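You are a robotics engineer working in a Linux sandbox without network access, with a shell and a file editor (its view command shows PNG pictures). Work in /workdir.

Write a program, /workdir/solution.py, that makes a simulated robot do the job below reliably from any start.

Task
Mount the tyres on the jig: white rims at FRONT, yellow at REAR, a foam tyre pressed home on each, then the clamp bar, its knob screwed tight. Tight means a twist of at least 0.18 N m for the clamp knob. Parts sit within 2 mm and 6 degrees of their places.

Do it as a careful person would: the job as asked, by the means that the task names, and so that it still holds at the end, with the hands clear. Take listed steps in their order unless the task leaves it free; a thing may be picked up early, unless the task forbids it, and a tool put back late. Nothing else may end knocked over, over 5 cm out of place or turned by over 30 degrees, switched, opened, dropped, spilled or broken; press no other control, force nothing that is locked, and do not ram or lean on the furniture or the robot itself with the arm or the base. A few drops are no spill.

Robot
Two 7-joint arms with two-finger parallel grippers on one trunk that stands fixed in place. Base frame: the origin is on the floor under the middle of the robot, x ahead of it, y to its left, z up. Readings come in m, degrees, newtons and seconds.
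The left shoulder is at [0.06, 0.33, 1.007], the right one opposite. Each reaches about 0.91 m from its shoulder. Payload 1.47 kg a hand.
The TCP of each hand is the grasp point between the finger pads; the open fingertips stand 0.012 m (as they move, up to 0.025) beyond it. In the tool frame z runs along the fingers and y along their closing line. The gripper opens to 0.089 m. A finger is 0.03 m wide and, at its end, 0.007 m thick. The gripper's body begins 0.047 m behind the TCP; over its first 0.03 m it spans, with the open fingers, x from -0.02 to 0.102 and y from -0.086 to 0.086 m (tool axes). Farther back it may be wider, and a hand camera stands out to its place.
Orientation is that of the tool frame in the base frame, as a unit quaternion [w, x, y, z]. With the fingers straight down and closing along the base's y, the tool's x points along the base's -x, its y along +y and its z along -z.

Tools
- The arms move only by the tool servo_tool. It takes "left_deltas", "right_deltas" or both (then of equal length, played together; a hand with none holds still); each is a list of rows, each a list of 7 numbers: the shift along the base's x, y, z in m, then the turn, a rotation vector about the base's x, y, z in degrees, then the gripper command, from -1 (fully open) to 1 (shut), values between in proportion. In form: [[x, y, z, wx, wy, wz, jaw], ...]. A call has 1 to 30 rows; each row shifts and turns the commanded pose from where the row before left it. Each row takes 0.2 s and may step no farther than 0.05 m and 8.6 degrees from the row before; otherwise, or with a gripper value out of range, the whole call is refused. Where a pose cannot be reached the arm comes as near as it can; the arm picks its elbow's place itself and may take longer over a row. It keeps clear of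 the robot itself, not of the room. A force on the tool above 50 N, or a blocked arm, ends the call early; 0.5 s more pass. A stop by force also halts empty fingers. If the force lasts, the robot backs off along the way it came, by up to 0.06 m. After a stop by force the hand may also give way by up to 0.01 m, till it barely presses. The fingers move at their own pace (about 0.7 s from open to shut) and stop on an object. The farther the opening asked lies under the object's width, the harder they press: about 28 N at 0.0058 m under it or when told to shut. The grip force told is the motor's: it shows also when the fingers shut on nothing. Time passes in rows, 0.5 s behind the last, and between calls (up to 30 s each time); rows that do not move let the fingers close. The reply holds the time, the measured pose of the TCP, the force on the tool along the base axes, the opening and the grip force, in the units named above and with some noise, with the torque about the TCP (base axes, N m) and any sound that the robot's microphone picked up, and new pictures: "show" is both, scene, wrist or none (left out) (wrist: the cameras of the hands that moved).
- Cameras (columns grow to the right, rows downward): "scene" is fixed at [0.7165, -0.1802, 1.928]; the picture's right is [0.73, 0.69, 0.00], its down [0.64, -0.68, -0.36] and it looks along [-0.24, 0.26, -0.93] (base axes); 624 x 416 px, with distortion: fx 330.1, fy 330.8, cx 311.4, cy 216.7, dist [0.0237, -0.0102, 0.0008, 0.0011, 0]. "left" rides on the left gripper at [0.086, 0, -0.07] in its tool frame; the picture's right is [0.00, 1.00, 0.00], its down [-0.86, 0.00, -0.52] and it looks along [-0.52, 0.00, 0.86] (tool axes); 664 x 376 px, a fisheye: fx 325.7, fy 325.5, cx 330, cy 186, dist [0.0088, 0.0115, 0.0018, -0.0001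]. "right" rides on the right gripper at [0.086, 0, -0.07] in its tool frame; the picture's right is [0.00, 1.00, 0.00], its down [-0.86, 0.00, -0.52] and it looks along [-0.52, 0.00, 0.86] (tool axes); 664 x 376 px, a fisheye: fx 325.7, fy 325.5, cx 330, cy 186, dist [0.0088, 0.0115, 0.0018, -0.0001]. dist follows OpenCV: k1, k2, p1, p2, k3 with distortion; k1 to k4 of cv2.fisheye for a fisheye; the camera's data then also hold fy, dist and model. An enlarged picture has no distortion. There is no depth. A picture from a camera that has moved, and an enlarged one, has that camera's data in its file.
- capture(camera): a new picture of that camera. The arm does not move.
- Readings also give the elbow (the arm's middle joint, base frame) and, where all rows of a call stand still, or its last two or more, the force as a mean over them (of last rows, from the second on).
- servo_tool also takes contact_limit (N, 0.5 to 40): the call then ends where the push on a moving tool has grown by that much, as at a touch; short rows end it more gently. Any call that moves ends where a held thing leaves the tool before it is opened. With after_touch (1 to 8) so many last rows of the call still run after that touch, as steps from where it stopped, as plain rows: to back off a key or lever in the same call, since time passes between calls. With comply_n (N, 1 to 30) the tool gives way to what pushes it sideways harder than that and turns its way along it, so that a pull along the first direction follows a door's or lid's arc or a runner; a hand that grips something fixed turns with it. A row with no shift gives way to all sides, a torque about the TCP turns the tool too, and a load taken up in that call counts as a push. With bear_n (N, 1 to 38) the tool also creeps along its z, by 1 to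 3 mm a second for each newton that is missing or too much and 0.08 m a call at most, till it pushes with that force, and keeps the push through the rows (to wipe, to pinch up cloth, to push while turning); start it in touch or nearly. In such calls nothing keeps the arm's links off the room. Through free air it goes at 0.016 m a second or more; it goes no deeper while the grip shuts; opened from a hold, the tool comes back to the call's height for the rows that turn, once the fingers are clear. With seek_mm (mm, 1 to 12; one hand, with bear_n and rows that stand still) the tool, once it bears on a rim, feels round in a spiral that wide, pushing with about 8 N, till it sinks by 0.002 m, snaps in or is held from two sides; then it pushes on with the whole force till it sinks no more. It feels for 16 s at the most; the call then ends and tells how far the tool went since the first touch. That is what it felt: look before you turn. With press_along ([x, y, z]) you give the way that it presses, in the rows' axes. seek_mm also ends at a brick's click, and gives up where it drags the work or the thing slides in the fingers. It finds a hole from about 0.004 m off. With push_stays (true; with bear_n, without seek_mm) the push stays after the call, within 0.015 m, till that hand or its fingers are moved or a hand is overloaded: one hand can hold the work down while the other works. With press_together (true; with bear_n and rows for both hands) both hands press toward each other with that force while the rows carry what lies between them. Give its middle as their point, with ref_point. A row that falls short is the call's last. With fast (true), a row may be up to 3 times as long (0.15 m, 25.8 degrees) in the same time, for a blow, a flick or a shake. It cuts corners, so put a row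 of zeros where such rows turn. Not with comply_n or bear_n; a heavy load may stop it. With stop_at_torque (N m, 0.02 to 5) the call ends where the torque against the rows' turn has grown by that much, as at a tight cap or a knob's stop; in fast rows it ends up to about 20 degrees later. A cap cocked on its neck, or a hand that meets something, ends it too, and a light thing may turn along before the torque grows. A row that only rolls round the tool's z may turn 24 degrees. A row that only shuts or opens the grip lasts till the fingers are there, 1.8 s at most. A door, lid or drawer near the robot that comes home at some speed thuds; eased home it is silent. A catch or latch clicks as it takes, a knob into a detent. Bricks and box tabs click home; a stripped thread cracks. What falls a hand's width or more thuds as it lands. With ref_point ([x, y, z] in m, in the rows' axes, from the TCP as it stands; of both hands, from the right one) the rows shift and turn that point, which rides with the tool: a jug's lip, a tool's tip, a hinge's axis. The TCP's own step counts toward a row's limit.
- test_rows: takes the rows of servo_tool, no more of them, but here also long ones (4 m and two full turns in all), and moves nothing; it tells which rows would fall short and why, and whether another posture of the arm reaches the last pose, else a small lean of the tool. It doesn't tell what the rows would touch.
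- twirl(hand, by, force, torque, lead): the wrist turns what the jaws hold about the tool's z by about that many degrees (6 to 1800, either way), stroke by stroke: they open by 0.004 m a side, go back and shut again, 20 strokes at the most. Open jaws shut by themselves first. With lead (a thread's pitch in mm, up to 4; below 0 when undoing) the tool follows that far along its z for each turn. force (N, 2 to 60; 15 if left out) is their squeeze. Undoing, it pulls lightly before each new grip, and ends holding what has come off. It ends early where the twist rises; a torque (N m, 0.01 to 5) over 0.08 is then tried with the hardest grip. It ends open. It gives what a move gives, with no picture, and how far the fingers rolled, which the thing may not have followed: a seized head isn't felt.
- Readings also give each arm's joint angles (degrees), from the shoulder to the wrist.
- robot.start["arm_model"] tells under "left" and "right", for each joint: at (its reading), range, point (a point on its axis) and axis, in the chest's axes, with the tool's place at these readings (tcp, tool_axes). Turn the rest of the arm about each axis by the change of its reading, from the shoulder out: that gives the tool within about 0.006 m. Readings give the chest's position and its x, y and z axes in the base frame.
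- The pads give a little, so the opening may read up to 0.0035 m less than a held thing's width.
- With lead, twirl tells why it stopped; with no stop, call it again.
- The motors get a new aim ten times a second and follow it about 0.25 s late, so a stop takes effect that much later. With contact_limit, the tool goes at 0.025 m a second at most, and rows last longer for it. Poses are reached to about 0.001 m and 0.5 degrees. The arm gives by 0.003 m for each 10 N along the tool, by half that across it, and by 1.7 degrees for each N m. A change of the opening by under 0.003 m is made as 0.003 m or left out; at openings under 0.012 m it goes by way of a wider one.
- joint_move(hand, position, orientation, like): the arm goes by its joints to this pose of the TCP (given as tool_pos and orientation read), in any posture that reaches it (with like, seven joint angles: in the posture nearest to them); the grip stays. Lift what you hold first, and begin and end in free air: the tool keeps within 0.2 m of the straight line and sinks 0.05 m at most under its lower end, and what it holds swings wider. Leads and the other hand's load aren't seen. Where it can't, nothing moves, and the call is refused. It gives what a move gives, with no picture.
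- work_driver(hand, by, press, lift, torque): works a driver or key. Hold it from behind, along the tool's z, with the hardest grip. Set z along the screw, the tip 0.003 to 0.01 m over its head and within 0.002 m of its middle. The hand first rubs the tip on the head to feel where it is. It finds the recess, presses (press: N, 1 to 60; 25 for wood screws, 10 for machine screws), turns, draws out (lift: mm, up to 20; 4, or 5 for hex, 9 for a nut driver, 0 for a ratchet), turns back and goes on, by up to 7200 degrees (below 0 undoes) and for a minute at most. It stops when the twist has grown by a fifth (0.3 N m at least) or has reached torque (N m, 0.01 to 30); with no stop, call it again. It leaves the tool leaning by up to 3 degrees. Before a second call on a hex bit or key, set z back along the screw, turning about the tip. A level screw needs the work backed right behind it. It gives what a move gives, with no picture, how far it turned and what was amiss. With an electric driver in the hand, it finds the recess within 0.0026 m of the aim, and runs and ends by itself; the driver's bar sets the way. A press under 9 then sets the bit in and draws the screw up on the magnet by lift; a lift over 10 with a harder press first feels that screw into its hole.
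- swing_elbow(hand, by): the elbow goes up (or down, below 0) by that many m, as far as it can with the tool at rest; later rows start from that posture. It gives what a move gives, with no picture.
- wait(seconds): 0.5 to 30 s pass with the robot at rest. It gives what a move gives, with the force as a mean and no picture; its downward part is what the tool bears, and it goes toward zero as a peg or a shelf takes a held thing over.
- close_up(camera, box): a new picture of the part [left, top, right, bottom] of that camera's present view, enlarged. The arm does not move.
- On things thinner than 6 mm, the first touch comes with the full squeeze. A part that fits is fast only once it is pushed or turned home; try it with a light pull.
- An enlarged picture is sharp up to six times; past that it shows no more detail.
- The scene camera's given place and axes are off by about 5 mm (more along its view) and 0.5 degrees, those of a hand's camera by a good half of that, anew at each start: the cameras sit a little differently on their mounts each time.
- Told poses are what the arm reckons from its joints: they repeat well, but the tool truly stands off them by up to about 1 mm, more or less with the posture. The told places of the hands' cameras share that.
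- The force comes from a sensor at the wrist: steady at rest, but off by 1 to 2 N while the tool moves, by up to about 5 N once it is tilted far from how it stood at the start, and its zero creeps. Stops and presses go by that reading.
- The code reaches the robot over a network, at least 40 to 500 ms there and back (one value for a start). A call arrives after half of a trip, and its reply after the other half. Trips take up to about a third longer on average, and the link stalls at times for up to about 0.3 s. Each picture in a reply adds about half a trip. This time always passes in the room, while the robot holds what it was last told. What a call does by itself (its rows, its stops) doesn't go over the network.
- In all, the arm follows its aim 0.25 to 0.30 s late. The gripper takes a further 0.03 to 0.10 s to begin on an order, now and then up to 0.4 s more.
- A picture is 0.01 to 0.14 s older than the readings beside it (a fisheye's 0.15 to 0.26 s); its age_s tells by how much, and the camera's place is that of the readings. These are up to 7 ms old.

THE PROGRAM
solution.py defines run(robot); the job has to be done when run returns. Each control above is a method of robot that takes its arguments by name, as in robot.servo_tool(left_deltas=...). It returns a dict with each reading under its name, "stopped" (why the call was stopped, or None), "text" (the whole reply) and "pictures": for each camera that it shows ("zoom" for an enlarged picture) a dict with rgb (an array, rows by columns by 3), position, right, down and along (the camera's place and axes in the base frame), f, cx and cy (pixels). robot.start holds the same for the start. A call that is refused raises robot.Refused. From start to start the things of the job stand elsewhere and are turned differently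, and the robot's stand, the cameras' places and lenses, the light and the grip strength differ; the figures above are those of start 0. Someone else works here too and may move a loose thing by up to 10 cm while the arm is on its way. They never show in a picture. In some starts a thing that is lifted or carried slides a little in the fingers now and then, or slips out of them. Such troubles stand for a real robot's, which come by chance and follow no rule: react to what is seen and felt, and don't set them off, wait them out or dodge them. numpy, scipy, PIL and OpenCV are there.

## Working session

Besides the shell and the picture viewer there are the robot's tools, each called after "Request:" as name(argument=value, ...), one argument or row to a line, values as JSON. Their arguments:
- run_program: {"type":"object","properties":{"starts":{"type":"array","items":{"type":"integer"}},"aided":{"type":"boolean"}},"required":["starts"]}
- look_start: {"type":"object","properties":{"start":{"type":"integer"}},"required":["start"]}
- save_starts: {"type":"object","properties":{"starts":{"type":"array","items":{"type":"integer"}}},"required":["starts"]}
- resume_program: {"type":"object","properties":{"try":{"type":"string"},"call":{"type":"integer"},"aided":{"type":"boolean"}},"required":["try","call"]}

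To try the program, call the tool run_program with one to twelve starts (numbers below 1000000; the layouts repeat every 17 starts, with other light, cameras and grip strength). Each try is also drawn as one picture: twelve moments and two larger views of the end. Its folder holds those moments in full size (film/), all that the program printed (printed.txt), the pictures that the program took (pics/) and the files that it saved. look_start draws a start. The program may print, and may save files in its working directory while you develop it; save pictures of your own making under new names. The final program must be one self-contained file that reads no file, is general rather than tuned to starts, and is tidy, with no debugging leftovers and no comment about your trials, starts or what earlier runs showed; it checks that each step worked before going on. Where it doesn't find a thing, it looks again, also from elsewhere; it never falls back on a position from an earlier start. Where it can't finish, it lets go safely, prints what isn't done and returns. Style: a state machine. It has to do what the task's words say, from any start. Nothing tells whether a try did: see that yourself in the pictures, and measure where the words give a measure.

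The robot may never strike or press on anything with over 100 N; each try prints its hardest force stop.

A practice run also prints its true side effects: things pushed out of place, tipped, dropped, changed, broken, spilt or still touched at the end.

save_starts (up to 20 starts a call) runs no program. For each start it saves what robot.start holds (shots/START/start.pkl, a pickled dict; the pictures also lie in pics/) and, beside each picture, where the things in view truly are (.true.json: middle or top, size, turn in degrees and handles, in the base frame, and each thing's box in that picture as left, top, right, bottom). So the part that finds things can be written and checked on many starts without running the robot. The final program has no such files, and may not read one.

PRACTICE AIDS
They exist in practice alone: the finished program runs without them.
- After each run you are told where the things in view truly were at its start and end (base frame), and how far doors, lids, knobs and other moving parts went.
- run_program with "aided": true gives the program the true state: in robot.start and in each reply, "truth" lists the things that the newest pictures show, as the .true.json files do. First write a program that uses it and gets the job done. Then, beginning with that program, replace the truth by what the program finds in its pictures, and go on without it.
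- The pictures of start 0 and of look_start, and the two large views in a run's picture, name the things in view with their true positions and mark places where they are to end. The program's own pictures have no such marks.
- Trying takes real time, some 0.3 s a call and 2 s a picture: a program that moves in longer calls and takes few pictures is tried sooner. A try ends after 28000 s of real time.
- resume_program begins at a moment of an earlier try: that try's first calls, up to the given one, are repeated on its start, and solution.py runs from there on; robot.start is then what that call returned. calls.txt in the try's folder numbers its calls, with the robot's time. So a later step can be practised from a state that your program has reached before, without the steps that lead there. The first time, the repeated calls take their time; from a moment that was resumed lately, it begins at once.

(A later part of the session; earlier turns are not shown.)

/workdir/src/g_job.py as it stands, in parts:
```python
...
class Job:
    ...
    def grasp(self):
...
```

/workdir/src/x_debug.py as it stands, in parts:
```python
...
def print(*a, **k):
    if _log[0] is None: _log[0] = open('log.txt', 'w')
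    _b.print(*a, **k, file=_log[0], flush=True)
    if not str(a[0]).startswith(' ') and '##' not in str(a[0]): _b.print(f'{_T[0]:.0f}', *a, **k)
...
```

Request:
run_program(
  starts=[64,66,67],
  aided=true,
)

```text
start 64: the program ran to its end; ended at 936 s after 442 calls; force stops 0; side effects: none; picture: runs/026_start64/film.png
truly, at the start (base frame, m): white rim middle [0.682, 0.25, 0.833], turned -79.0 degrees; white rim middle [0.504, 0.338, 0.833], turned -46.0 degrees; yellow rim middle [0.619, 0.364, 0.833], turned -76.0 degrees; yellow rim middle [0.562, 0.191, 0.833], turned -72.0 degrees; clamp bar middle [0.475, 0.047, 0.825], turned -88.0 degrees; foam tyre middle [0.558, -0.117, 0.832], turned -113.0 degrees; foam tyre middle [0.503, -0.296, 0.832], turned -62.0 degrees; foam tyre middle [0.684, -0.184, 0.832], turned -97.0 degrees; foam tyre middle [0.599, -0.342, 0.832], turned -87.0 degrees; clamp knob middle [0.571, -0.023, 0.83], turned 51.0 degrees
truly, at the end (base frame, m): white rim middle [0.635, 0.076, 0.845], turned -84.0 degrees; white rim middle [0.635, 0.154, 0.845], turned 30.0 degrees; yellow rim middle [0.635, -0.016, 0.845], turned -90.0 degrees; yellow rim middle [0.635, -0.094, 0.845], turned 30.0 degrees; clamp bar middle [0.635, 0.03, 0.863], turned -90.0 degrees; foam tyre middle [0.635, 0.154, 0.846], turned 179.0 degrees; foam tyre middle [0.635, 0.076, 0.846], turned -56.0 degrees; foam tyre middle [0.635, -0.094, 0.846], turned -97.0 degrees; foam tyre middle [0.635, -0.016, 0.846], turned -87.0 degrees; clamp knob middle [0.635, 0.03, 0.878], turned 105.0 degrees; receiver cover middle [0.505, 0.623, 0.752], turned -85.0 degrees
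truly, parts that move: charger start key slides from 0 (shut) to 2 (open) mm: -0 at the start, -0 to -0 on the way, -0 at the end; charger current dial turns from 0 (shut) to 90 (open) degrees: 0 at the start, 0 to 0 on the way, 0 at the end; front left suspension arm turns from 0 (shut) to 4 (open) degrees: -0 at the start, -0 to -0 on the way, -0 at the end; front right suspension arm turns from 0 (shut) to 4 (open) degrees: -0 at the start, -0 to -0 on the way, -0 at the end; front right steering knuckle turns from -18 (shut) to 18 (open) degrees: -0 at the start, -0 to -0 on the way, -0 at the end
95 DROP white rim at [-78.4 126.3  97.9]
95 SEAT: let go on purpose
108 STRAY white rim [509.9  98.1 847.6] t95 [0.72, 0.77, 0.8] [509.  99. 846.] t95
157 STRAY white rim [536.5  78.7 835. ] t1 [0.9, 0.94, 0.94] [536.  80. 833.] t0
222 DROP white rim at [-41.4  58.7  80.3]
222 SEAT: let go on purpose
236 STRAY white rim [529.   17.6 834.8] t180 [0.91, 0.95, 0.72] [529.  19. 833.] t180
286 STRAY white rim [537.9  34.8 847.7] t95 [0.75, 0.81, 0.68] [537.  36. 846.] t95
336 STRAY white rim [537.7  27.8 834.9] t1 [0.9, 0.93, 0.93] [537.  29. 833.] t0
630 DROP clamp bar at [ 6.4 -6.7 92.1]
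630 SEAT: let go on purpose
644 STRAY clamp bar [695.5  22.9 828.2] t3 [0.86, 0.91, 0.67] [694.  24. 825.] t0
667 CARRY: the left arm was stopped in row 5 (left hand): the held thing left the tool; the commanded pose is now the measured one
682 STRAY clamp bar [654.7  35.9 861.1] t13 [0.95, 0.95, 0.87] [654.  37. 860.] t12
935 All parts are mounted.

start 66: the program ran to its end; ended at 860 s after 419 calls; force stops 0; side effects: none; picture: runs/026_start66/film.png
truly, at the start (base frame, m): white rim middle [0.714, 0.233, 0.833], turned -100.0 degrees; white rim middle [0.572, 0.357, 0.833], turned -59.0 degrees; yellow rim middle [0.674, 0.342, 0.833], turned -79.0 degrees; yellow rim middle [0.585, 0.228, 0.833], turned -33.0 degrees; clamp bar middle [0.518, -0.019, 0.825], turned -91.0 degrees; foam tyre middle [0.581, -0.183, 0.832], turned -86.0 degrees; foam tyre middle [0.592, -0.308, 0.832], turned -76.0 degrees; foam tyre middle [0.68, -0.174, 0.832], turned -109.0 degrees; foam tyre middle [0.704, -0.285, 0.832], turned -80.0 degrees; clamp knob middle [0.605, -0.071, 0.83], turned -108.0 degrees
truly, at the end (base frame, m): white rim middle [0.685, 0.154, 0.845], turned -90.0 degrees; white rim middle [0.685, 0.076, 0.845], turned -90.0 degrees; yellow rim middle [0.685, -0.094, 0.845], turned -90.0 degrees; yellow rim middle [0.685, -0.016, 0.845], turned -90.0 degrees; clamp bar middle [0.685, 0.03, 0.863], turned -90.0 degrees; foam tyre middle [0.685, 0.154, 0.846], turned -85.0 degrees; foam tyre middle [0.685, -0.016, 0.846], turned -76.0 degrees; foam tyre middle [0.685, 0.076, 0.846], turned -111.0 degrees; foam tyre middle [0.685, -0.094, 0.846], turned -79.0 degrees; clamp knob middle [0.685, 0.03, 0.878], turned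 -156.0 degrees
truly, parts that move: charger start key slides from 0 (shut) to 2 (open) mm: -0 at the start, -0 to -0 on the way, -0 at the end; charger current dial turns from 0 (shut) to 90 (open) degrees: 0 at the start, 0 to 0 on the way, 0 at the end; front left steering knuckle turns from -18 (shut) to 18 (open) degrees: -0 at the start, -0 to -0 on the way, -0 at the end; front left suspension arm turns from 0 (shut) to 4 (open) degrees: -0 at the start, -0 to -0 on the way, -0 at the end; front right steering knuckle turns from -18 (shut) to 18 (open) degrees: -0 at the start, -0 to -0 on the way, -0 at the end; front right suspension arm turns from 0 (shut) to 4 (open) degrees: -0 at the start, -0 to -0 on the way, -0 at the end
167 DROP yellow rim at [-28.  -42.7  83.5]
167 SEAT: let go on purpose
184 STRAY yellow rim [601.3  20.9 830.9] t0 [0.94, 0.94, 0.94] [602.  22. 833.] t0
439 DROP clamp bar at [-5.7 12.  93. ]
439 SEAT: let go on purpose
453 STRAY clamp bar [602.4  40.8 829.4] t9 [0.77, 0.69, 0.52] [605.  41. 825.] t0
526 DROP clamp knob at [ -5.9  10.2 112.3]
526 SEAT: let go on purpose
540 STRAY clamp knob [593.1 -21.9 836. ] t90 [0.84, 0.68, 0.81] [594. -22. 835.] t90
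587 STRAY clamp knob [584.2  34.3 831.3] t1 [0.9, 0.96, 0.96] [585.  34. 830.] t0
860 All parts are mounted.

start 67: the program ran to its end; ended at 1564 s after 932 calls; force stops 0; side effects: beaker was pushed out of place; picture: runs/026_start67/film.png
truly, at the start (base frame, m): white rim middle [0.6, 0.195, 0.833], turned -67.0 degrees; white rim middle [0.452, 0.299, 0.833], turned -29.0 degrees; yellow rim middle [0.639, 0.299, 0.833], turned -38.0 degrees; yellow rim middle [0.492, 0.14, 0.833], turned -13.0 degrees; clamp bar middle [0.42, 0.05, 0.825], turned -91.0 degrees; foam tyre middle [0.499, -0.157, 0.832], turned -106.0 degrees; foam tyre middle [0.482, -0.375, 0.832], turned -91.0 degrees; foam tyre middle [0.545, -0.266, 0.832], turned -58.0 degrees; foam tyre middle [0.609, -0.399, 0.832], turned 20.0 degrees; clamp knob middle [0.468, 0.029, 0.83], turned -93.0 degrees
truly, at the end (base frame, m): white rim middle [0.585, 0.026, 0.845], turned -30.0 degrees; white rim middle [0.585, 0.104, 0.845], turned -31.0 degrees; yellow rim middle [0.585, -0.144, 0.845], turned -30.0 degrees; yellow rim middle [0.585, -0.066, 0.845], turned -30.0 degrees; clamp bar middle [0.56, -0.023, 0.869], turned -88.0 degrees; foam tyre middle [0.585, -0.144, 0.846], turned 4.0 degrees; foam tyre middle [0.585, 0.026, 0.846], turned -91.0 degrees; foam tyre middle [0.585, -0.066, 0.846], turned -58.0 degrees; foam tyre middle [0.585, 0.104, 0.846], turned -92.0 degrees; clamp knob middle [0.479, 0.027, 0.83], turned -92.0 degrees; receiver cover middle [0.455, 0.573, 0.752], turned -85.0 degrees; hump battery middle [0.53, 0.573, 0.749], turned -84.0 degrees; radio receiver middle [0.465, 0.673, 0.748], turned -98.0 degrees
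truly, parts that move: charger start key slides from 0 (shut) to 2 (open) mm: -0 at the start, -0 to -0 on the way, -0 at the end; charger current dial turns from 0 (shut) to 90 (open) degrees: 0 at the start, 0 to 0 on the way, 0 at the end; front left steering knuckle turns from -18 (shut) to 18 (open) degrees: -0 at the start, -0 to -0 on the way, -0 at the end; front left suspension arm turns from 0 (shut) to 4 (open) degrees: -0 at the start, -0 to -0 on the way, -0 at the end; front right suspension arm turns from 0 (shut) to 4 (open) degrees: -0 at the start, -0 to -0 on the way, -0 at the end; front right steering knuckle turns from -18 (shut) to 18 (open) degrees: -0 at the start, -0 to -0 on the way, -0 at the end; charger mode switch slides from 0 (shut) to 12 (open) mm: 0 at the start, 0 to 0 on the way, 0 at the end; front left tie rod turns from -20 (shut) to 20 (open) degrees: 0 at the start, 0 to 0 on the way, 0 at the end
218 DROP foam tyre at [-70.6 121.1  92.5]
218 SEAT: let go on purpose
236 STRAY foam tyre [507.8  69.8 834.2] t1 [0.78, 0.84, 0.86] [508.  72. 832.] t0
369 DROP foam tyre at [ -55.4 -112.9   93.3]
369 SEAT: let go on purpose
384 STRAY foam tyre [ 526.7 -128.4  838.7] t17 [0.79, 0.83, 0.87] [ 526. -128.  841.] t17
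445 DROP clamp bar at [-3.6 -1.6 92.6]
445 SEAT: let go on purpose
460 STRAY clamp bar [557.2 -16.7 866.6] t75 [0.93, 0.53, 0.93] [560. -23. 869.] t93
481 GRASP: the left arm falls short of its goal
535 STRAY clamp bar [559.1 -53.6 872.9] t67 [0.86, 0.58, 0.87] [560. -23. 869.] t93
618 STRAY clamp bar [557.9 -29.1 867.7] t75 [0.92, 0.53, 0.97] [560. -23. 869.] t93
636 GRASP: the left arm falls short of its goal
727 STRAY clamp bar [558.2 -29.2 868.1] t75 [0.92, 0.53, 0.97] [560. -23. 869.] t93
754 GRASP: the fingers met something on the way to the clamp bar
772 STRAY clamp bar [372.9 -38.9 834.4] t76 [0.52, 0.18, 0.61] [560. -23. 869.] t93
858 STRAY clamp bar [557.4 -21.5 867. ] t74 [0.93, 0.56, 0.98] [560. -23. 869.] t93
881 GRASP: the left arm falls short of its goal
886 SEARCH: the left arm has met something
912 STRAY clamp bar [555.8 -18.5 868.7] t66 [0.97, 0.65, 0.96] [560. -23. 869.] t93
934 GRASP: the fingers did not close on the clamp bar
1006 STRAY clamp bar [556.9 -21.2 866.2] t74 [0.95, 0.53, 0.98] [560. -23. 869.] t93
1028 GRASP: the fingers did not close on the clamp bar
1101 STRAY clamp bar [557.8 -24.4 867.4] t75 [0.87, 0.55, 0.96] [560. -23. 869.] t93
1138 GRASP: the fingers met something on the way to the clamp bar
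1149 SEARCH: the left arm falls short of its goal
1225 STRAY clamp bar [557.9 -28.6 869.5] t74 [0.92, 0.53, 0.95] [560. -23. 869.] t93
1243 APPROACH: the left arm falls short of its goal
1320 STRAY clamp bar [557.2 -21.4 866.9] t75 [0.94, 0.57, 0.95] [560. -23. 869.] t93
1342 GRASP: the clamp bar is not between the fingers
1492 SEARCH: the right arm falls short of its goal
1546 SEARCH: the left arm falls short of its goal
1558 no loose clamp bar is to be found
1564 Not done: clamp bar on the wheels; clamp knob on the stud
```

View /workdir/runs/026_start67/film.png

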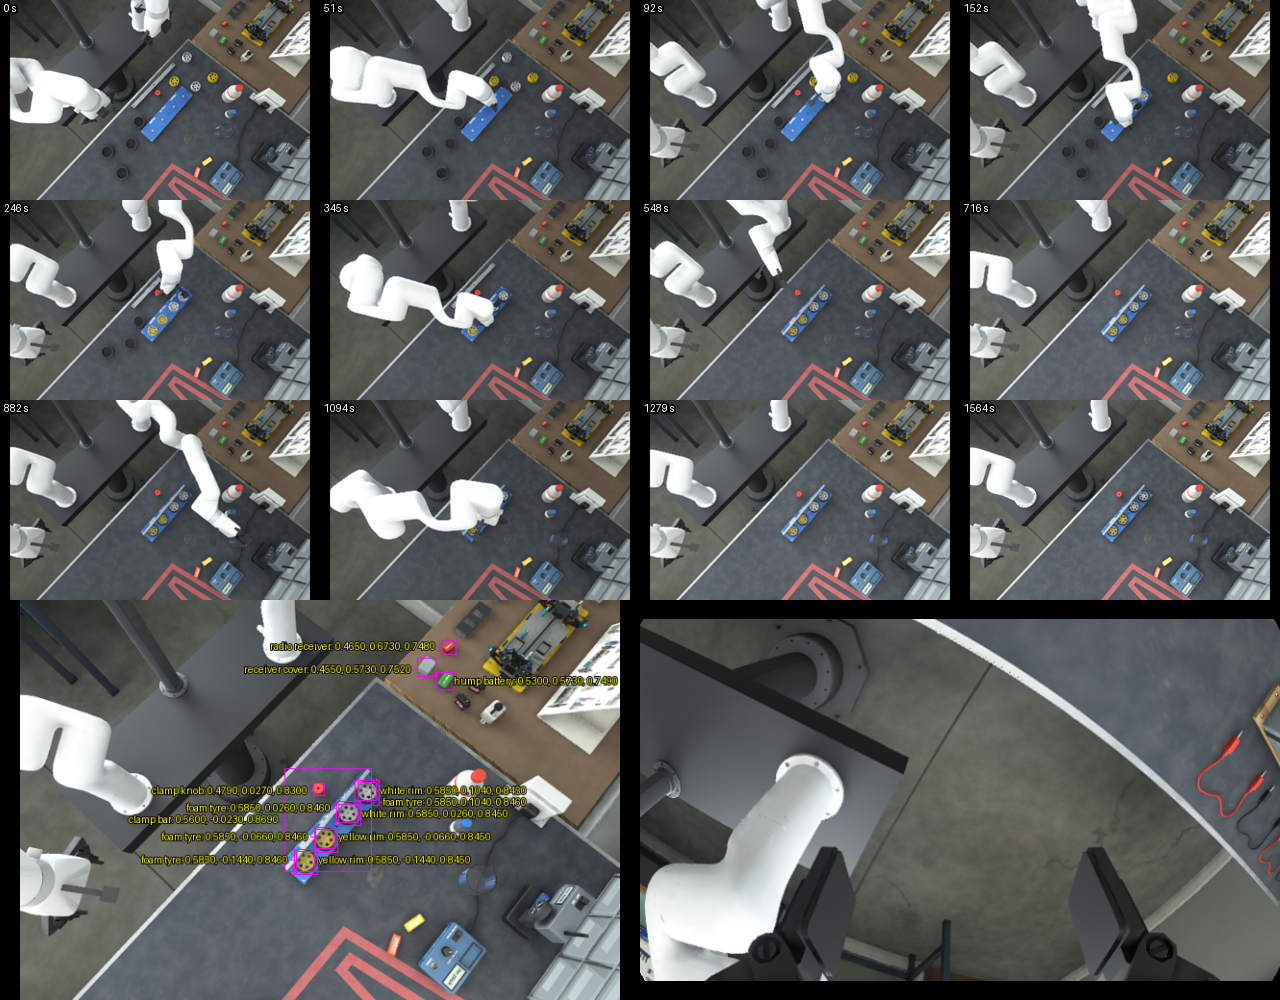

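```bash
cd /workdir; awk '/^460 ## CHOOSE/{f=1} f' runs/026_start67/log.txt | cut -c1-250 | head -24; cat > q1.py <<'E'
import re,sys,glob,numpy as np
np.set_printoptions(linewidth=200)
for f in sorted(sum([glob.glob(p+'*/log.txt') for p in sys.argv[1:]],[])):
    Q={'l':[],'r':[]}
    for l in open(f):
        m=re.match(r' +([\d.]+) ([lr]) .* q(\[.*?\])',l)
        if m: Q[m[2]].append([float(m[1])]+eval(m[3]))
    for a in Q:
        q=np.array(Q[a]); print(f[5:-8],a,'min',q[:,1:].min(0).astype(int),'max',q[:,1:].max(0).astype(int))
E
python3 q1.py runs/026
```

```text
460 ## CHOOSE clamp bar on the wheels
  PLAN left cost 20.8 part [562.  -16.5 865.3] lean 0 h -88>-90
460 ## APPROACH clamp bar on the wheels
     467.0 r [ 319.1 -470.7 1100.2] h29.9 l0.1 F[ 0.   0.2 -0.5] Tz-0.01 op88.8 g0.1 q[29, -48, -34, 125, -25, 97, -29]  
     471.5 l [293.1 -24.7 937.4] h-88.1 l75.1 F[-1.4 -0.9 -1.2] Tz0.13 op30.4 g0.0 q[-60, -2, 148, 144, -81, 77, 54]  
  SIGHT clamp bar 0.94 at [566.8 -23.8 869.2] ang [  1.8 -87.6 -88.2] d [ 4.8 -7.3  3.8] [  0.4 -16.5  -0.1]
472 ## GRASP clamp bar on the wheels
     476.9 l [946.5 180.8 950.9] h-88.1 l89.9 F[-1.1 -1.4 -1.3] Tz0.21 op30.4 g0.0 q[-166, -82, 150, 20, -115, 11, 55]  ['left hand out of reach, approached as far as the arm can: row 18 (row 18: the arm is stretched; short by 0.025 m and 1.0 degrees
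     477.8 l [947.  180.5 950.9] h-88.1 l89.9 F[-1.2 -1.2 -1.4] Tz0.18 op30.4 g0.1 q[-167, -83, 155, 17, -116, 12, 51]  ['left hand out of reach, approached as far as the arm can: row 1 (row 1: the arm is stretched; short by 0.031 m and 1.0 degrees)'
     478.9 l [947.8 181.3 951.4] h-87.9 l90.2 F[-1.  -1.2 -1.4] Tz0.18 op30.4 g0.1 q[-169, -82, 168, 18, -126, 14, 49]  ['left hand out of reach, approached as far as the arm can: row 1 (row 1: joint 3 at its end (1 is at the shoulder); short by 0.03
     480.0 l [948.5 182.4 951.4] h-87.9 l90.2 F[-0.9 -1.3 -1.8] Tz0.19 op30.4 g0.1 q[-170, -82, 174, 19, -131, 15, 48]  ['left hand out of reach, approached as far as the arm can: row 1 (row 1: joint 3 at its end (1 is at the shoulder); short by 0.03
     480.8 l [948.5 182.1 951.6] h-87.9 l90.2 F[-1.  -1.  -1.5] Tz0.16 op30.4 g0.0 q[-170, -82, 174, 19, -131, 15, 48]  ['left hand out of reach, approached as far as the arm can: row 1 (row 1: joint 3 at its end (1 is at the shoulder); short by 0.03
GRASP: the left arm falls short of its goal
481 ## RECOVER clamp bar on the wheels
     482.1 l [948.4 182.2 951.5] h-87.9 l90.2 F[-1.  -1.1 -1.6] Tz0.18 op30.4 g0.1 q[-170, -82, 174, 19, -131, 15, 48]  
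     483.2 l [948.4 182.2 951.5] h-87.9 l90.2 F[-1.  -1.  -1.5] Tz0.16 op30.4 g0.0 q[-170, -82, 174, 19, -131, 15, 48]  ['left hand out of reach, approached as far as the arm can: row 1 (row 1: joint 3 at its end (1 is at the shoulder); short by 0.00
483 ## SEARCH clamp bar on the wheels
     484.3 l [948.3 181.8 954.4] h-88.1 l90.4 F[-0.8 -1.2 -1.1] Tz0.20 op88.8 g0.1 q[-169, -82, 169, 18, -127, 14, 49]  
     488.0 l [ 701.   182.  1071.9] h-70.0 l5.1 F[ 0.   0.  -0.2] Tz0.02 op88.8 g0.1 q[-164, -48, 165, 30, 16, 100, -61]  
     491.3 l [ 874.3  182.7 1070.4] h0.1 l39.9 F[-1.2 -1.  -0.6] Tz0.12 op88.8 g0.0 q[-155, -62, 130, 30, 42, 57, 2]  
     494.5 l [ 708.3  268.5 1070.4] h69.9 l5.1 F[ 0.1 -0.1 -0.4] Tz0.02 op88.8 g0.1 q[-162, -56, 122, 22, 44, 108, 66]  
 STRAY clamp bar None [560. -23. 869.] t93
494 ## SEARCH clamp bar on the wheels
     500.1 l [ 670.1   77.8 1071.9] h-69.9 l4.8 F[ 0.1  0.2 -0.1] Tz0.02 op88.8 g0.0 q[-151, -55, 134, 21, 43, 107, -55]  
026_start64 l min [-151  -65  -10   20  -59   28 -126] max [ 48  86 155 142  83 110 122]
026_start64 r min [-133  -70  -15   28  -37   28 -135] max [ 52  58 141 128  67 105 126]
026_start66 l min [-145  -70  -18   22  -41   27 -113] max [ 50  68 151 126  55 107 107]
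026_start66 r min [ -28  -43  -29   24  -37   27 -106] max [ 49  55  43 126  36 104 114]
026_start67 l min [-170 -109 -148   -4 -176  -27 -102] max [176  88 174 171  81 159 175]
026_start67 r min [ -28 -103 -120   18 -175    8  -74] max [176  60  53 181  35 142 150]
```

```bash
cd /workdir && cat > q2.py <<'E'
import re,sys
last={};state=''
for l in open(sys.argv[1]+'/log.txt'):
    if '##' in l: state=l.split()[2]
    m=re.match(r' +([\d.]+) ([lr]) (\[.*?\]) (h\S+) (l\S+).* q(\[.*?\])',l)
    if m:
        q=eval(m[6]); p=last.get(m[2])
        if p is None or abs(q[2]-p[2])>35: print(m[1],m[2],state,m[3],m[4],m[5],q); last[m[2]]=q
E
python3 q2.py runs/026_start64 | head -40; echo; python3 q2.py runs/026_start66 | head -30
```

```text
2.6 l FIND_JIG [ 319.6  469.9 1099.7] h-30.1 l0.0 [-28, -35, 0, 126, 0, 89, -58]
5.3 r FIND_JIG [ 319.8 -469.6 1100.3] h29.9 l0.2 [-28, -35, 0, 126, 0, 89, -58]
66.9 l SURVEY [ 499.6   28.2 1137.5] h0.2 l31.2 [-28, -18, 60, 108, -2, 55, 36]
71.0 l SURVEY [ 500.   308.6 1135.5] h-0.2 l31.1 [-18, -32, 17, 129, 12, 50, -6]
108.4 l SEARCH [ 579.8  217.6 1071.5] h70.2 l5.1 [-33, 16, 57, 87, -19, 84, 95]
146.4 l SEARCH [535.6  82.  954.3] h-90.3 l55.1 [-64, 81, 93, 122, -42, 44, -49]
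152.8 l SEARCH [ 464.3   81.7 1071.1] h-0.4 l40.4 [-95, 29, 143, 133, -59, 55, 76]
303.1 l APPROACH [536.1  55.1 924.1] h-90.3 l55.1 [-54, 42, 78, 125, 24, 30, -96]
317.9 l CARRY [532.8  31.3 902. ] h-105.5 l21.8 [9, 27, 38, 99, -41, 69, -44]
335.7 l SEARCH [ 549.    96.7 1072. ] h69.9 l5.4 [-100, -28, 109, 82, 21, 88, 81]
357.2 l GRASP [538.1  27.5 850.1] h-91.8 l1.0 [-119, -30, 146, 103, 22, 54, -74]
381.9 l APPROACH [619.8 363.2 920.6] h119.3 l0.8 [-126, -47, 102, 97, 48, 76, 86]
414.0 l APPROACH [ 318.7  469.8 1099.1] h-30.0 l0.1 [-44, -36, 10, 127, 6, 89, -66]
435.5 r CARRY [636.9 -97.2 912.1] h105.1 l10.0 [-16, 42, 50, 82, -23, 68, -72]
458.9 l APPROACH [ 560.9 -117.4  919.1] h-7.5 l0.5 [-112, -55, 127, 58, 41, 83, 17]
639.7 l SEARCH [ 570.7   21.5 1069.6] h-0.5 l39.8 [-60, -17, 90, 114, -9, 33, 41]
643.6 l SEARCH [ 657.7   88.2 1072. ] h70.1 l4.8 [-147, -56, 128, 20, 39, 110, 84]
677.6 l SEARCH [ 524.    95.3 1070. ] h0.1 l40.4 [-45, -43, 66, 129, 37, 36, 5]
690.7 l APPROACH [617.6  68.2 944.9] h-48.7 l12.5 [-123, -51, 125, 62, 29, 91, -38]
725.4 r APPROACH [572.8 -24.8 920.3] h-0.1 l0.6 [-103, -46, 114, 87, 43, 76, 6]
935.4 r FINISH [ 320.  -470.2 1099.9] h29.9 l0.4 [-60, -38, 21, 126, 13, 91, -73]

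2.7 l FIND_JIG [ 320.   470.  1100.3] h-29.7 l0.3 [-28, -35, 0, 126, 0, 88, -58]
5.5 r FIND_JIG [ 320.  -470.3 1100.1] h29.9 l0.2 [-28, -35, 0, 126, 0, 89, -58]
66.1 l SURVEY [ 547.3   31.3 1135.6] h0.6 l30.9 [-22, -2, 58, 100, -20, 57, 45]
70.5 l SURVEY [ 546.2  311.2 1135.4] h-0.6 l31.0 [-21, -23, 20, 122, 10, 48, -6]
165.9 r CARRY [656.3 -14.1 913.5] h72.6 l42.0 [-14, 36, 43, 101, 22, 27, -73]
176.1 r SEARCH [ 656.3  -84.9 1072.6] h-70.1 l4.9 [26, 50, -6, 26, 0, 104, 92]
524.0 l CARRY [678.   40.7 945.5] h-74.7 l28.7 [-21, 45, 56, 85, -17, 48, -46]
587.3 l SEARCH [ 604.4  104.9 1070.9] h69.6 l5.0 [-117, -39, 114, 66, 30, 94, 75]
606.2 l GRASP [584.   35.3 855.8] h-97.6 l11.2 [-130, -32, 151, 97, 32, 54, -91]
643.8 l SCREW [685.2  28.7 908.1] h52.3 l10.6 [-127, -67, 114, 46, 47, 87, 64]
859.7 l FINISH [ 319.1  470.5 1099.8] h-30.1 l0.2 [-68, -41, 26, 126, 16, 92, -78]
```

```bash
cd /workdir && for r in 023_start66 023_start61 026_start64; do echo == $r; grep -B8 "^CARRY: .*left the tool" runs/$r/log.txt | cut -c1-150; done; grep -h "left the tool" runs/020_*/log.txt | grep -v "^CARRY\|^SEAT" | cut -c1-130
```

```text
== 023_start66
600 ## GRASP clamp bar on the wheels
     602.2 l [518.9 -15.6 925.4] h-90.7 l10.3 F[0.4 0.3 0.3] Tz-0.01 op30.1 g0.0  
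     606.2 l [517.1 -16.4 852. ] h-90.7 l10.3 F[0.2 0.2 0.6] Tz0.01 op30.1 g0.0  
  SIGHT clamp bar 0.98 at [516.  -19.8 822.4] ang [ 0.6  1.  89. ] d [ 0.  -0.1 -0.2] [ 0.8 -0.2 -0. ]
     608.2 l [517.5 -16.4 852.3] h-90.7 l10.3 F[1.1 0.  0.8] Tz0.01 op22.1 g27.3  
608 ## CARRY clamp bar on the wheels
     610.8 l [516.6 -16.1 887.8] h-90.7 l10.3 F[ 0.3  0.2 -1.5] Tz-0.01 op22.1 g27.1  
     612.8 l [611.1  34.5 900.8] h-89.7 l9.9 F[0.4 0.2 0.5] Tz0.00 op9.6 g0.0 stopped in row 6 (left hand): the held thing left the tool; the commande
CARRY: the left arm was stopped in row 6 (left hand): the held thing left the tool; the commanded pose is now the measured one
--
  SIGHT clamp bar 0.97 at [564.3   8.5 823.1] ang [ -0.    3.4 -90.4] d [ 1.1 -0.9  0.9] [-0.2  0.1 -0.2]
638 ## GRASP clamp bar on the wheels
     640.7 r [570.2   1.1 922.8] h88.0 l20.4 F[-0.4  0.2 -0.4] Tz-0.01 op29.6 g0.0  
     644.5 r [566.1   1.4 854.8] h88.6 l20.2 F[-0.5  0.4 -0.5] Tz-0.02 op29.6 g0.1  
  SIGHT clamp bar 0.97 at [564.4   7.9 820.7] ang [  0.3   1.7 -90.4] d [ 0.1 -0.6 -2.5] [ 0.4 -1.7  0. ]
     646.5 r [566.2   1.4 855. ] h88.6 l20.2 F[-0.2  0.3 -0.1] Tz-0.02 op22.1 g26.9  
646 ## CARRY clamp bar on the wheels
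     648.4 r [566.1   1.4 885. ] h88.7 l20.2 F[-0.6  0.4 -0.5] Tz-0.02 op9.6 g0.1 stopped in row 7 (right hand): the held thing left the tool; the com
CARRY: the right arm was stopped in row 7 (right hand): the held thing left the tool; the commanded pose is now the measured one
== 023_start61
848 ## GRASP clamp bar on the wheels
     851.0 l [783.9 128.4 929.1] h-94.5 l21.5 F[ 0.3  0.  -0.1] Tz-0.02 op29.5 g0.1  
     855.1 l [798.7 126.8 854. ] h-94.5 l21.5 F[ 0.5 -0.2 -0.1] Tz-0.02 op29.5 g0.0  
  SIGHT clamp bar 0.99 at [799.9  65.8 821.6] ang [ 0.8 -4.  88.9] d [-1.1  0.6 -1.9] [0.6 4.8 0.1]
     857.3 l [798.7 126.6 854.1] h-94.1 l21.5 F[ 0.4 -1.1  0. ] Tz0.00 op22.3 g27.7  
857 ## CARRY clamp bar on the wheels
     860.5 l [790.6 129.  904.9] h-94.2 l21.4 F[ 0.5 -0.4 -1.3] Tz-0.03 op22.3 g27.6  
     862.4 l [673.2 126.5 918.4] h-94.4 l21.4 F[ 0.4 -0.2  0. ] Tz-0.01 op9.6 g0.1 stopped in row 6 (left hand): the held thing left the tool; the com
CARRY: the left arm was stopped in row 6 (left hand): the held thing left the tool; the commanded pose is now the measured one
== 026_start64
653 ## GRASP clamp bar on the wheels
     655.8 l [695.7  95.2 925.6] h-90.8 l49.8 F[-0.2  0.1 -0.1] Tz0.14 op30.4 g0.1 q[-151, -45, 144, 77, 77, 82, -115]  
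     659.7 l [695.8  94.9 851.6] h-91.2 l49.8 F[-0.1  0.3 -0.1] Tz0.14 op30.4 g0.1 q[-150, -53, 142, 78, 83, 81, -121]  
  SIGHT clamp bar 0.99 at [694.9  24.1 822.5] ang [ -0.1   0.5 -90.5] d [-0.1  0.3 -0.2] [-0.3  0.7 -0. ]
     662.0 l [695.9  95.1 852. ] h-90.8 l49.9 F[0.  0.6 0.4] Tz0.11 op22.0 g27.6 q[-150, -53, 142, 78, 83, 81, -121]  
662 ## CARRY clamp bar on the wheels
     665.6 l [695.5  94.9 913.3] h-91.1 l49.6 F[-0.4 -0.2 -2. ] Tz0.15 op22.0 g28.1 q[-149, -48, 141, 77, 80, 83, -116]  
     667.2 l [594.5  94.8 922. ] h-90.5 l50.0 F[ 0.1  0.1 -0.6] Tz0.10 op10.5 g0.1 q[-135, -28, 136, 106, 75, 75, -123] stopped in row 5 (left hand): 
CARRY: the left arm was stopped in row 5 (left hand): the held thing left the tool; the commanded pose is now the measured one
     343.2 l [633.5  79.9 922.3] h-90.2 l0.2 F[ 0.2  0.  -0.2] Tz0.01 op9.6 g0.0 stopped in row 8 (left hand): the held thing left
     382.8 l [583.1 -18.8 921.9] h-90.2 l0.2 F[ 0.2 -0.1 -0.3] Tz-0.01 op9.3 g0.0 stopped in row 1 (left hand): the held thing lef
     305.1 r [ 634.1 -137.3  916.8] h89.8 l0.2 F[ 0.4 -0.1  0.1] Tz0.01 op49.9 g0.0 stopped in row 5 (right hand): the held thing 
```

```bash
cd /workdir && cat > h1.py <<'E'
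import re,sys,glob,numpy as np
np.set_printoptions(precision=1,suppress=True,linewidth=200)
for f in sorted(sum([glob.glob(p+'*/log.txt') for p in sys.argv[1:]],[])):
    out=[];last=None;tool=None;grasp=None
    for l in open(f):
        m=re.match(r' +([\d.]+) ([lr]) (\[.*?\]) h(\S+) l(\S+)',l)
        if m: tool=m
        if '## CARRY' in l: grasp=tool; last=None
        m=re.match(r'  HELD (\w+) (.*?) \[(.*?)\] \[(.*?)\]',l)
        if m:
            v=np.array((m[3]+' '+m[4]).split(),float)
            if m[2]=='clamp bar' and last is None:
                z=float(grasp[3][1:-1].split()[2]); le=np.radians(float(grasp[5])); out.append(f'bar tip{z-25*np.cos(le)-15*np.sin(le)-820:.1f} l{grasp[5]} {v}')
            elif (last is None and (np.abs(v[:3]).max()>4 or np.abs(v[3:5]).max()>4)) or (last is not None and np.abs(v-last)[:5].max()>1.8): out.append(f'{"*" if last is not None else ""}{m[2][:8]} {v-(last if last is not None else 0)}')
            last=v
        if 'left the tool' in l and tool and l.startswith(' '):
            z=float(grasp[3][1:-1].split()[2]); le=np.radians(float(grasp[5])); out.append(f'SLIP tip{z-25*np.cos(le)-15*np.sin(le)-820:.1f} l{grasp[5]} op{l.split("op")[1][:4]}')
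    print(f[5:-8],' | '.join(out))
E
python3 h1.py runs/019 runs/020 runs/021 runs/022 runs/023 runs/026
```

```text
020_start17 bar tip4.8 l0.5 [-0.3 -1.1  1.3 -0.4 -0.8  0.2]
020_start19 SLIP tip4.9 l0.4 op9.6  | bar tip6.4 l0.4 [ 0.6  0.9  1.8 -0.4 -0.1 -0.1]
020_start21 bar tip3.7 l0.7 [ 0.2 -1.6 -0.6  0.1 -0.6  0.2]
020_start22 *foam tyr [ 0.5 -0.2  5.7 -0.1  1.5 -0.1] | bar tip4.0 l0.5 [ 0.5  1.3  0.3 -0.5 -0.4 -0.1]
020_start23 bar tip4.5 l0.5 [-1.4 -0.5  0.6 -0.3 -0.9 -0.1]
020_start24 bar tip5.4 l0.3 [ 0.9  1.8  3.4 -0.3 -0.4  0. ] | SLIP tip5.4 l0.3 op9.3 
020_start25 bar tip5.0 l0.3 [-3.  -1.4  4.2  0.2 -2.5  0. ] | *clamp ba [ 1.8  0.3 -2.  -2.   1.1  0. ]
020_start26 bar tip5.4 l0.6 [-1.6  0.9  1.8 -0.3 -0.9 -0.1]
020_start28 bar tip5.0 l1.0 [-0.8  0.3  1.1  0.3 -0.7  0.1]
020_start29 bar tip3.8 l0.5 [-0.8  0.1  0.4 -0.7 -1.   0.2]
020_start31 SLIP tip-1.2 l0.5 op49.9 | bar tip3.6 l0.2 [-0.3  2.   3.1 -1.7 -0.6 -0.1]
020_start32 bar tip4.6 l0.5 [ 0.3  0.9  0.9 -0.1 -0.3 -0.2]
021_start34 SLIP tip5.0 l9.9 op38.1 | bar tip3.6 l0.4 [ 0.8 -1.6 -1.6  0.5 -0.1 -0.1]
021_start35 bar tip5.2 l0.3 [ 0.4  1.1  0.9 -0.3 -0.1  0.2]
021_start37 *white ri [-0.1 -0.1 -3.8  0.2  0.8 -0.3] | *white ri [ 0.9 -0.3 -4.7  0.   0.2 -0.2] | *white ri [-0.6  0.2 -3.8 -0.1  0.3 -0.3] | *white ri [-0.9  0.2 -3.9  0.1  0.3 -0.1] | *white ri [-0.2  0.5 -5.3 -0.2  0.3 -0.3] | *white ri [ 0.4  0.  -4.8  0.1  0.1 -0.1] | *white ri [ 0.5  0.1 -4.3 -0.1  0.   0.3] | *white ri [-0.1 -0.3 -5.2 -0.1  0.3  0. ] | *white ri [ 0.3  0.4 -4.8  0.   0.5 -0.5] | *white ri [-0.3 -0.3 -4.4 -0.2  0.5 -0.1] | *white ri [-0.3  0.2 -3.6  0.  -0.1 -0.2] | *white ri [ 0.   0.4 -4.5 -0.2  0.3 -0.2] | *white ri [ 0.1 -0.1 -3.7 -0.2  0.4 -0.4] | *white ri [ 0.5  0.1 -2.2  0.   0.3 -0.1] | *white ri [ 0.6  0.2 -5.3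 -0.1  0.3 -0.4] | *white ri [ 0.  -0.2 -5.3  0.2  0.2 -0.1] | *white ri [-0.3  0.2 -6.  -0.1  0.5  0.2] | white ri [ 5.1 -2.2 -8.1  0.1  4.2 -0.6]
021_start39 
021_start40 SLIP tip-2.0 l0.7 op50.0
021_start44 yellow r [ 4.4  2.9 -2.6 -3.1  6.9 -0.6] | yellow r [ 0.   1.1 -1.8 -0.2  6.5  5.5] | yellow r [ 4.4  1.9 -1.1 -0.8  7.1 -0.4] | yellow r [ 1.7  1.6 -2.8  1.   4.3  1.4]
022_start50 bar tip0.4 l0.9 [-0.7  0.6  3.7  0.7 -0.8 -0.1]
022_start52 bar tip4.8 l1.1 [-0.1  0.7  0.6  1.1 -0.3 -0. ]
022_start55 bar tip4.8 l1.4 [-0.4 -1.1  1.8 -0.2 -1.3  0. ] | bar tip43.7 l19.0 [-0.3 -1.3  1.  -0.4 -0.3  0. ]
022_start58 bar tip3.5 l0.7 [ 0.3 -0.7 -0.3 -0.3 -0.2 -0.2]
023_start60 
023_start61 bar tip6.2 l28.9 [ 0.5 -0.8  1.7  1.7  0.5  0.8] | SLIP tip5.3 l21.5 op9.6  | bar tip49.0 l9.2 [ 0.4  0.1  1.6 -0.5 -1.5 -0. ]
023_start63 
023_start64 bar tip4.7 l1.1 [-0.  -1.  -0.3  1.5 -0.6  0.1]
023_start66 SLIP tip5.0 l10.3 op9.6  | SLIP tip6.4 l20.2 op9.6  | SLIP tip6.4 l20.2 op8.0  | bar tip3.9 l10.8 [-0.1  1.4  0.1  1.1 -1.4 -0.2] | bar tip3.1 l21.0 [-0.2 -1.1  1.2 -0.5 -1.   0.7] | bar tip41.3 l39.2 [ 0.1 -0.9 -0.5  0.   1.2  0.1] | bar tip42.3 l29.3 [ 0.2  1.4  0.7  0.6 -0.6  0.1]
023_start67 bar tip1.4 l1.1 [-1.8  1.3  2.1  0.6 -0.9  0.2]
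026_start64 bar tip5.7 l1.1 [-0.6 -1.   1.3  0.8 -0.6  0. ] | SLIP tip4.4 l49.9 op10.5 | bar tip46.5 l12.2 [-0.7 -0.8 -0.1 -0.1 -0.4  0.1]
026_start66 bar tip4.9 l10.4 [-1.4  1.7  1.4 -0.8 -1.5 -0.2] | bar tip2.9 l20.9 [-1.6 -0.8  3.3 -0.7 -1.5 -0. ]
026_start67 bar tip1.3 l1.0 [-3.   1.   3.7 -0.7 -1.8  0.3]
```

```bash
cd /workdir && head -c 1500 runs/021_start37/printed.txt; echo; awk '/STRAY|DROP/{n++} n>=1' runs/021_start37/log.txt | cut -c1-170 | sed -n '1,62p'
```

```text
81 DROP white rim at [ -3.9 124.6  53.4]
81 SEAT: the left arm was let go on purpose
177 SEAT: the white rim does not go down
257 SEAT: the white rim does not go down
344 SEAT: the white rim does not go down
434 SEAT: the white rim does not go down
520 SEAT: the white rim does not go down
589 SEAT: the white rim does not go down
677 SEAT: the white rim does not go down
755 SEAT: the white rim does not go down
840 SEAT: the white rim does not go down
936 SEAT: the white rim does not go down
1026 SEAT: the white rim does not go down
1116 SEAT: the white rim does not go down
1185 SEAT: the white rim does not go down
1279 SEAT: the white rim does not go down
1369 SEAT: the white rim does not go down
1461 SEAT: the white rim does not go down
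1540 SEAT: the white rim does not go down
1620 SEAT: the white rim does not go down
1701 SEAT: the white rim does not go down
1781 SEAT: the white rim does not go down
1860 SEAT: the white rim does not go down
1939 SEAT: the white rim does not go down
2012 SEAT: the white rim does not go down
2039 GRASP: the white rim is not between the fingers
2080 DROP white rim at [-84.  214.1  54.1]
2080 CARRY: the left arm was let go on purpose
2099 Not done: white rim on the FRONT inner peg; yellow rim on the REAR inner peg; yellow rim on the REAR outer peg; foam tyre on the FRONT outer rim; foam tyre on the FRONT inner rim; foam tyre on the REAR inner rim; foam tyre on the REAR outer rim; clamp bar on the wheels; clamp knob on the stud

DROP white rim at [ -3.9 124.6  53.4]
SEAT: the left arm was let go on purpose
     82.6 l [583.8 204.  946.3] h-89.6 l0.2 F[-0.3  0.  -0.1] Tz0.00 op88.7 g0.0  
     84.0 l [ 602.2  152.7 1023.4] h-70.1 l4.9 F[-0.2 -0.2 -0.3] Tz0.00 op88.7 g0.0  
     86.9 l [ 519.2  204.6 1020. ] h-0.3 l39.9 F[-0.4 -0.1 -0.1] Tz0.01 op88.7 g0.1  
     89.8 l [ 602.9  255.7 1023.3] h70.3 l5.0 F[-0.6 -0.1  0. ] Tz-0.01 op88.7 g0.1  
90 ## CHOOSE white rim on the FRONT outer peg
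  PLAN left cost 3.9 part [622.  300.7 822.1] lean 0 h -85>-37
90 ## APPROACH white rim on the FRONT outer peg
     99.1 l [622.  301.8 921. ] h-84.7 l0.8 F[-0.1  0.   0.2] Tz0.00 op58.0 g0.1  
  SIGHT white rim 0.96 at [620.5 300.8 821.5] ang [ -0.3   0.2 -17.3] d [-1.5  0.1 -0.6] [ 0.2  0.1 -0.2]
99 ## GRASP white rim on the FRONT outer peg
     103.4 l [620.3 301.3 922.2] h-84.6 l0.1 F[-0.2  0.   0. ] Tz-0.01 op58.0 g0.1  
     107.2 l [620.3 300.7 848.3] h-84.7 l0.7 F[-0.2 -0.2  0.3] Tz0.00 op58.0 g0.0  
  SIGHT white rim 0.92 at [620.6 300.2 821.7] ang [ -0.3   0.  -17.4] d [ 0.1 -0.6  0.2] [-0.  -0.1 -0.1]
     108.8 l [620.4 300.7 848.3] h-84.6 l0.7 F[ 0.  -0.1  0. ] Tz0.00 op49.6 g28.1  
109 ## CARRY white rim on the FRONT outer peg
     112.9 l [587.2 204.5 909.5] h-37.2 l0.3 F[-0.3  0.   0.1] Tz0.00 op49.6 g28.0  
  SIGHT white rim 0.90 at [589.1 204.3 883.2] ang [-0.3 -0.  30.4] d [1.6 0.2 0.3] [-0.4  0.1  0.3]
  GOAL n4 [-0.2 -0.3  0.5] 0.11
  HELD left white rim [ 1.5 -1.2 -1.3] [ 0.2  0.1 -0.1]
113 ## SEAT white rim on the FRONT outer peg
     114.4 l [584.9 203.1 886.2] h-37.2 l0.3 F[ 0.5 -0.1  2.6] Tz0.00 op49.6 g27.9  
  SIGHT white rim 0.87 at [587.3 202.9 859.8] ang [-0.3 -0.3 30.4] d [ 0.5 -0.1 -0.1] [-0.1 -0.1  0. ]
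  GOAL n2 [-0.2 -0.3  0.5] 0.11
  HELD left white rim [ 2.  -1.3 -1.2] [ 0.1  0.2 -0.1]
     115.7 l [584.6 203.2 886.3] h-37.8 l0.1 F[-0.5 -0.1  4.5] Tz-0.01 op49.6 g27.5  
     116.9 l [584.6 203.2 886.4] h-37.4 l0.2 F[-1.3 -1.3  6.3] Tz-0.04 op49.6 g28.0  
     117.9 l [584.7 203.3 886.3] h-37.4 l0.2 F[-1.2 -1.1  6.3] Tz-0.04 op49.6 g27.6  
     118.9 l [585.5 203.9 886.3] h-37.2 l0.3 F[-1.3 -1.   7.7] Tz-0.02 op49.6 g28.6  
     119.9 l [585.4 203.9 886.2] h-37.3 l0.2 F[-0.2 -2.4  8.3] Tz0.00 op49.6 g28.0  
     121.1 l [584.7 204.4 886.3] h-37.2 l0.5 F[-0.6  0.   1.7] Tz-0.01 op49.6 g27.4 stopped in row 3 (left hand): the force on the tool changed by as much as was asked; t
  GAP white rim 26.8 off [-0.1  0.7] in tool [-0.5 -0.5  0. ] left snaps 0
     122.5 l [585.1 205.6 886.3] h-37.2 l0.2 F[-2.1  0.4  7.4] Tz-0.03 op49.6 g27.8  
     123.5 l [585.2 204.6 886.1] h-37.6 l0.3 F[-1.3  2.3  8.5] Tz0.02 op49.6 g27.4  
  SIGHT white rim 0.89 at [587.8 204.7 860. ] ang [ 0.1 -0.1 30.2] d [0.3 0.1 0.4] [-0.1 -0.   0.1]
  GOAL n3 [-0.7 -0.6  0. ] 0.05
  HELD left white rim [ 2.2 -1.6 -1.6] [ 0.1  0.3 -0.2]
     125.0 l [585.1 204.6 886.1] h-37.4 l0.2 F[0.2 2.3 9.7] Tz0.03 op49.6 g27.8  
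     126.1 l [584.9 203.5 886.2] h-37.4 l0.2 F[ 1.2  3.5 12.4] Tz0.02 op49.6 g28.3  
     127.1 l [584.7 203.4 886.2] h-37.4 l0.2 F[ 1.7  3.7 14. ] Tz0.02 op49.6 g28.5  
     128.1 l [584.9 203.3 886.2] h-37.5 l0.3 F[ 0.2  4.5 17.5] Tz0.04 op49.6 g27.6  
     129.1 l [584.8 203.3 886.2] h-37.5 l0.3 F[ 1.3  4.9 19.4] Tz0.01 op49.6 g28.0  
     130.3 l [584.8 203.5 886. ] h-37.4 l0.3 F[-0.4 -0.1  1. ] Tz0.01 op49.6 g28.7 stopped in row 4 (left hand): the force on the tool changed by as much as was asked; th
  GAP white rim 27.3 off [0.9 0.3] in tool [ 0.5 -0.8 -0. ] left snaps 0
     132.5 l [586.5 202.4 885.8] h-37.6 l0.3 F[-5.6  2.1 19.7] Tz-0.02 op49.6 g28.2  
     133.5 l [586.4 202.5 885.8] h-37.6 l0.3 F[-1.   0.7 19. ] Tz0.00 op49.6 g27.9  
     134.5 l [586.3 202.5 885.8] h-37.6 l0.4 F[ 4.5 -0.9 17.8] Tz-0.01 op49.6 g28.6  
     135.5 l [584.7 203.1 885.7] h-37.6 l0.1 F[ 4.8 -0.9 19.4] Tz-0.02 op49.6 g27.4  
  SIGHT white rim 0.87 at [587.  203.  859.6] ang [-0.3 -0.3 30. ] d [-0.4 -0.1 -0.1] [-0.3 -0.  -0.2]
  GOAL n3 [-0.5 -0.5  0.2] 0.02
  HELD left white rim [ 1.9 -1.3 -1.5] [-0.1  0.5 -0.1]
     136.8 l [584.7 203.1 885.7] h-37.6 l0.3 F[ 3.5 -1.4 20.1] Tz0.00 op49.6 g28.5  
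     137.8 l [584.8 203.1 885.7] h-37.4 l0.6 F[ 0.7 -1.1 22.5] Tz-0.11 op49.6 g28.1  
     138.8 l [584.9 203.1 885.6] h-37.3 l0.8 F[-2.3 -0.9 25.5] Tz-0.04 op49.6 g27.9  
     139.8 l [585.  203.1 885.6] h-37.5 l0.8 F[-4.3 -1.  26.1] Tz0.04 op49.6 g27.8  
     140.8 l [585.1 203.1 885.5] h-37.5 l0.6 F[-6.8 -0.8 28.5] Tz0.05 op49.6 g28.0  
     141.9 l [586.2 203.1 882.3] h-37.6 l0.6 F[-0.5  0.2  1.6] Tz0.00 op49.6 g27.5 stopped in row 3 (left hand): the force on the tool changed by as much as was asked; th
  GAP white rim 23.3 off [ 1.5 -0.4] in tool [ 1.4 -0.6 -0. ] left snaps 0
     144.5 l [588.9 201.8 882.2] h-37.6 l0.4 F[-6.7  3.6 27.9] Tz-0.03 op49.6 g27.6  
     145.5 l [588.5 201.9 882.2] h-37.6 l0.5 F[ 4.6 -2.4 19.7] Tz0.06 op49.6 g27.6  
     146.5 l [583.7 203.2 882.5] h-37.0 l0.3 F[ 2.9 -2.2 15.3] Tz0.03 op49.6 g27.7  
```

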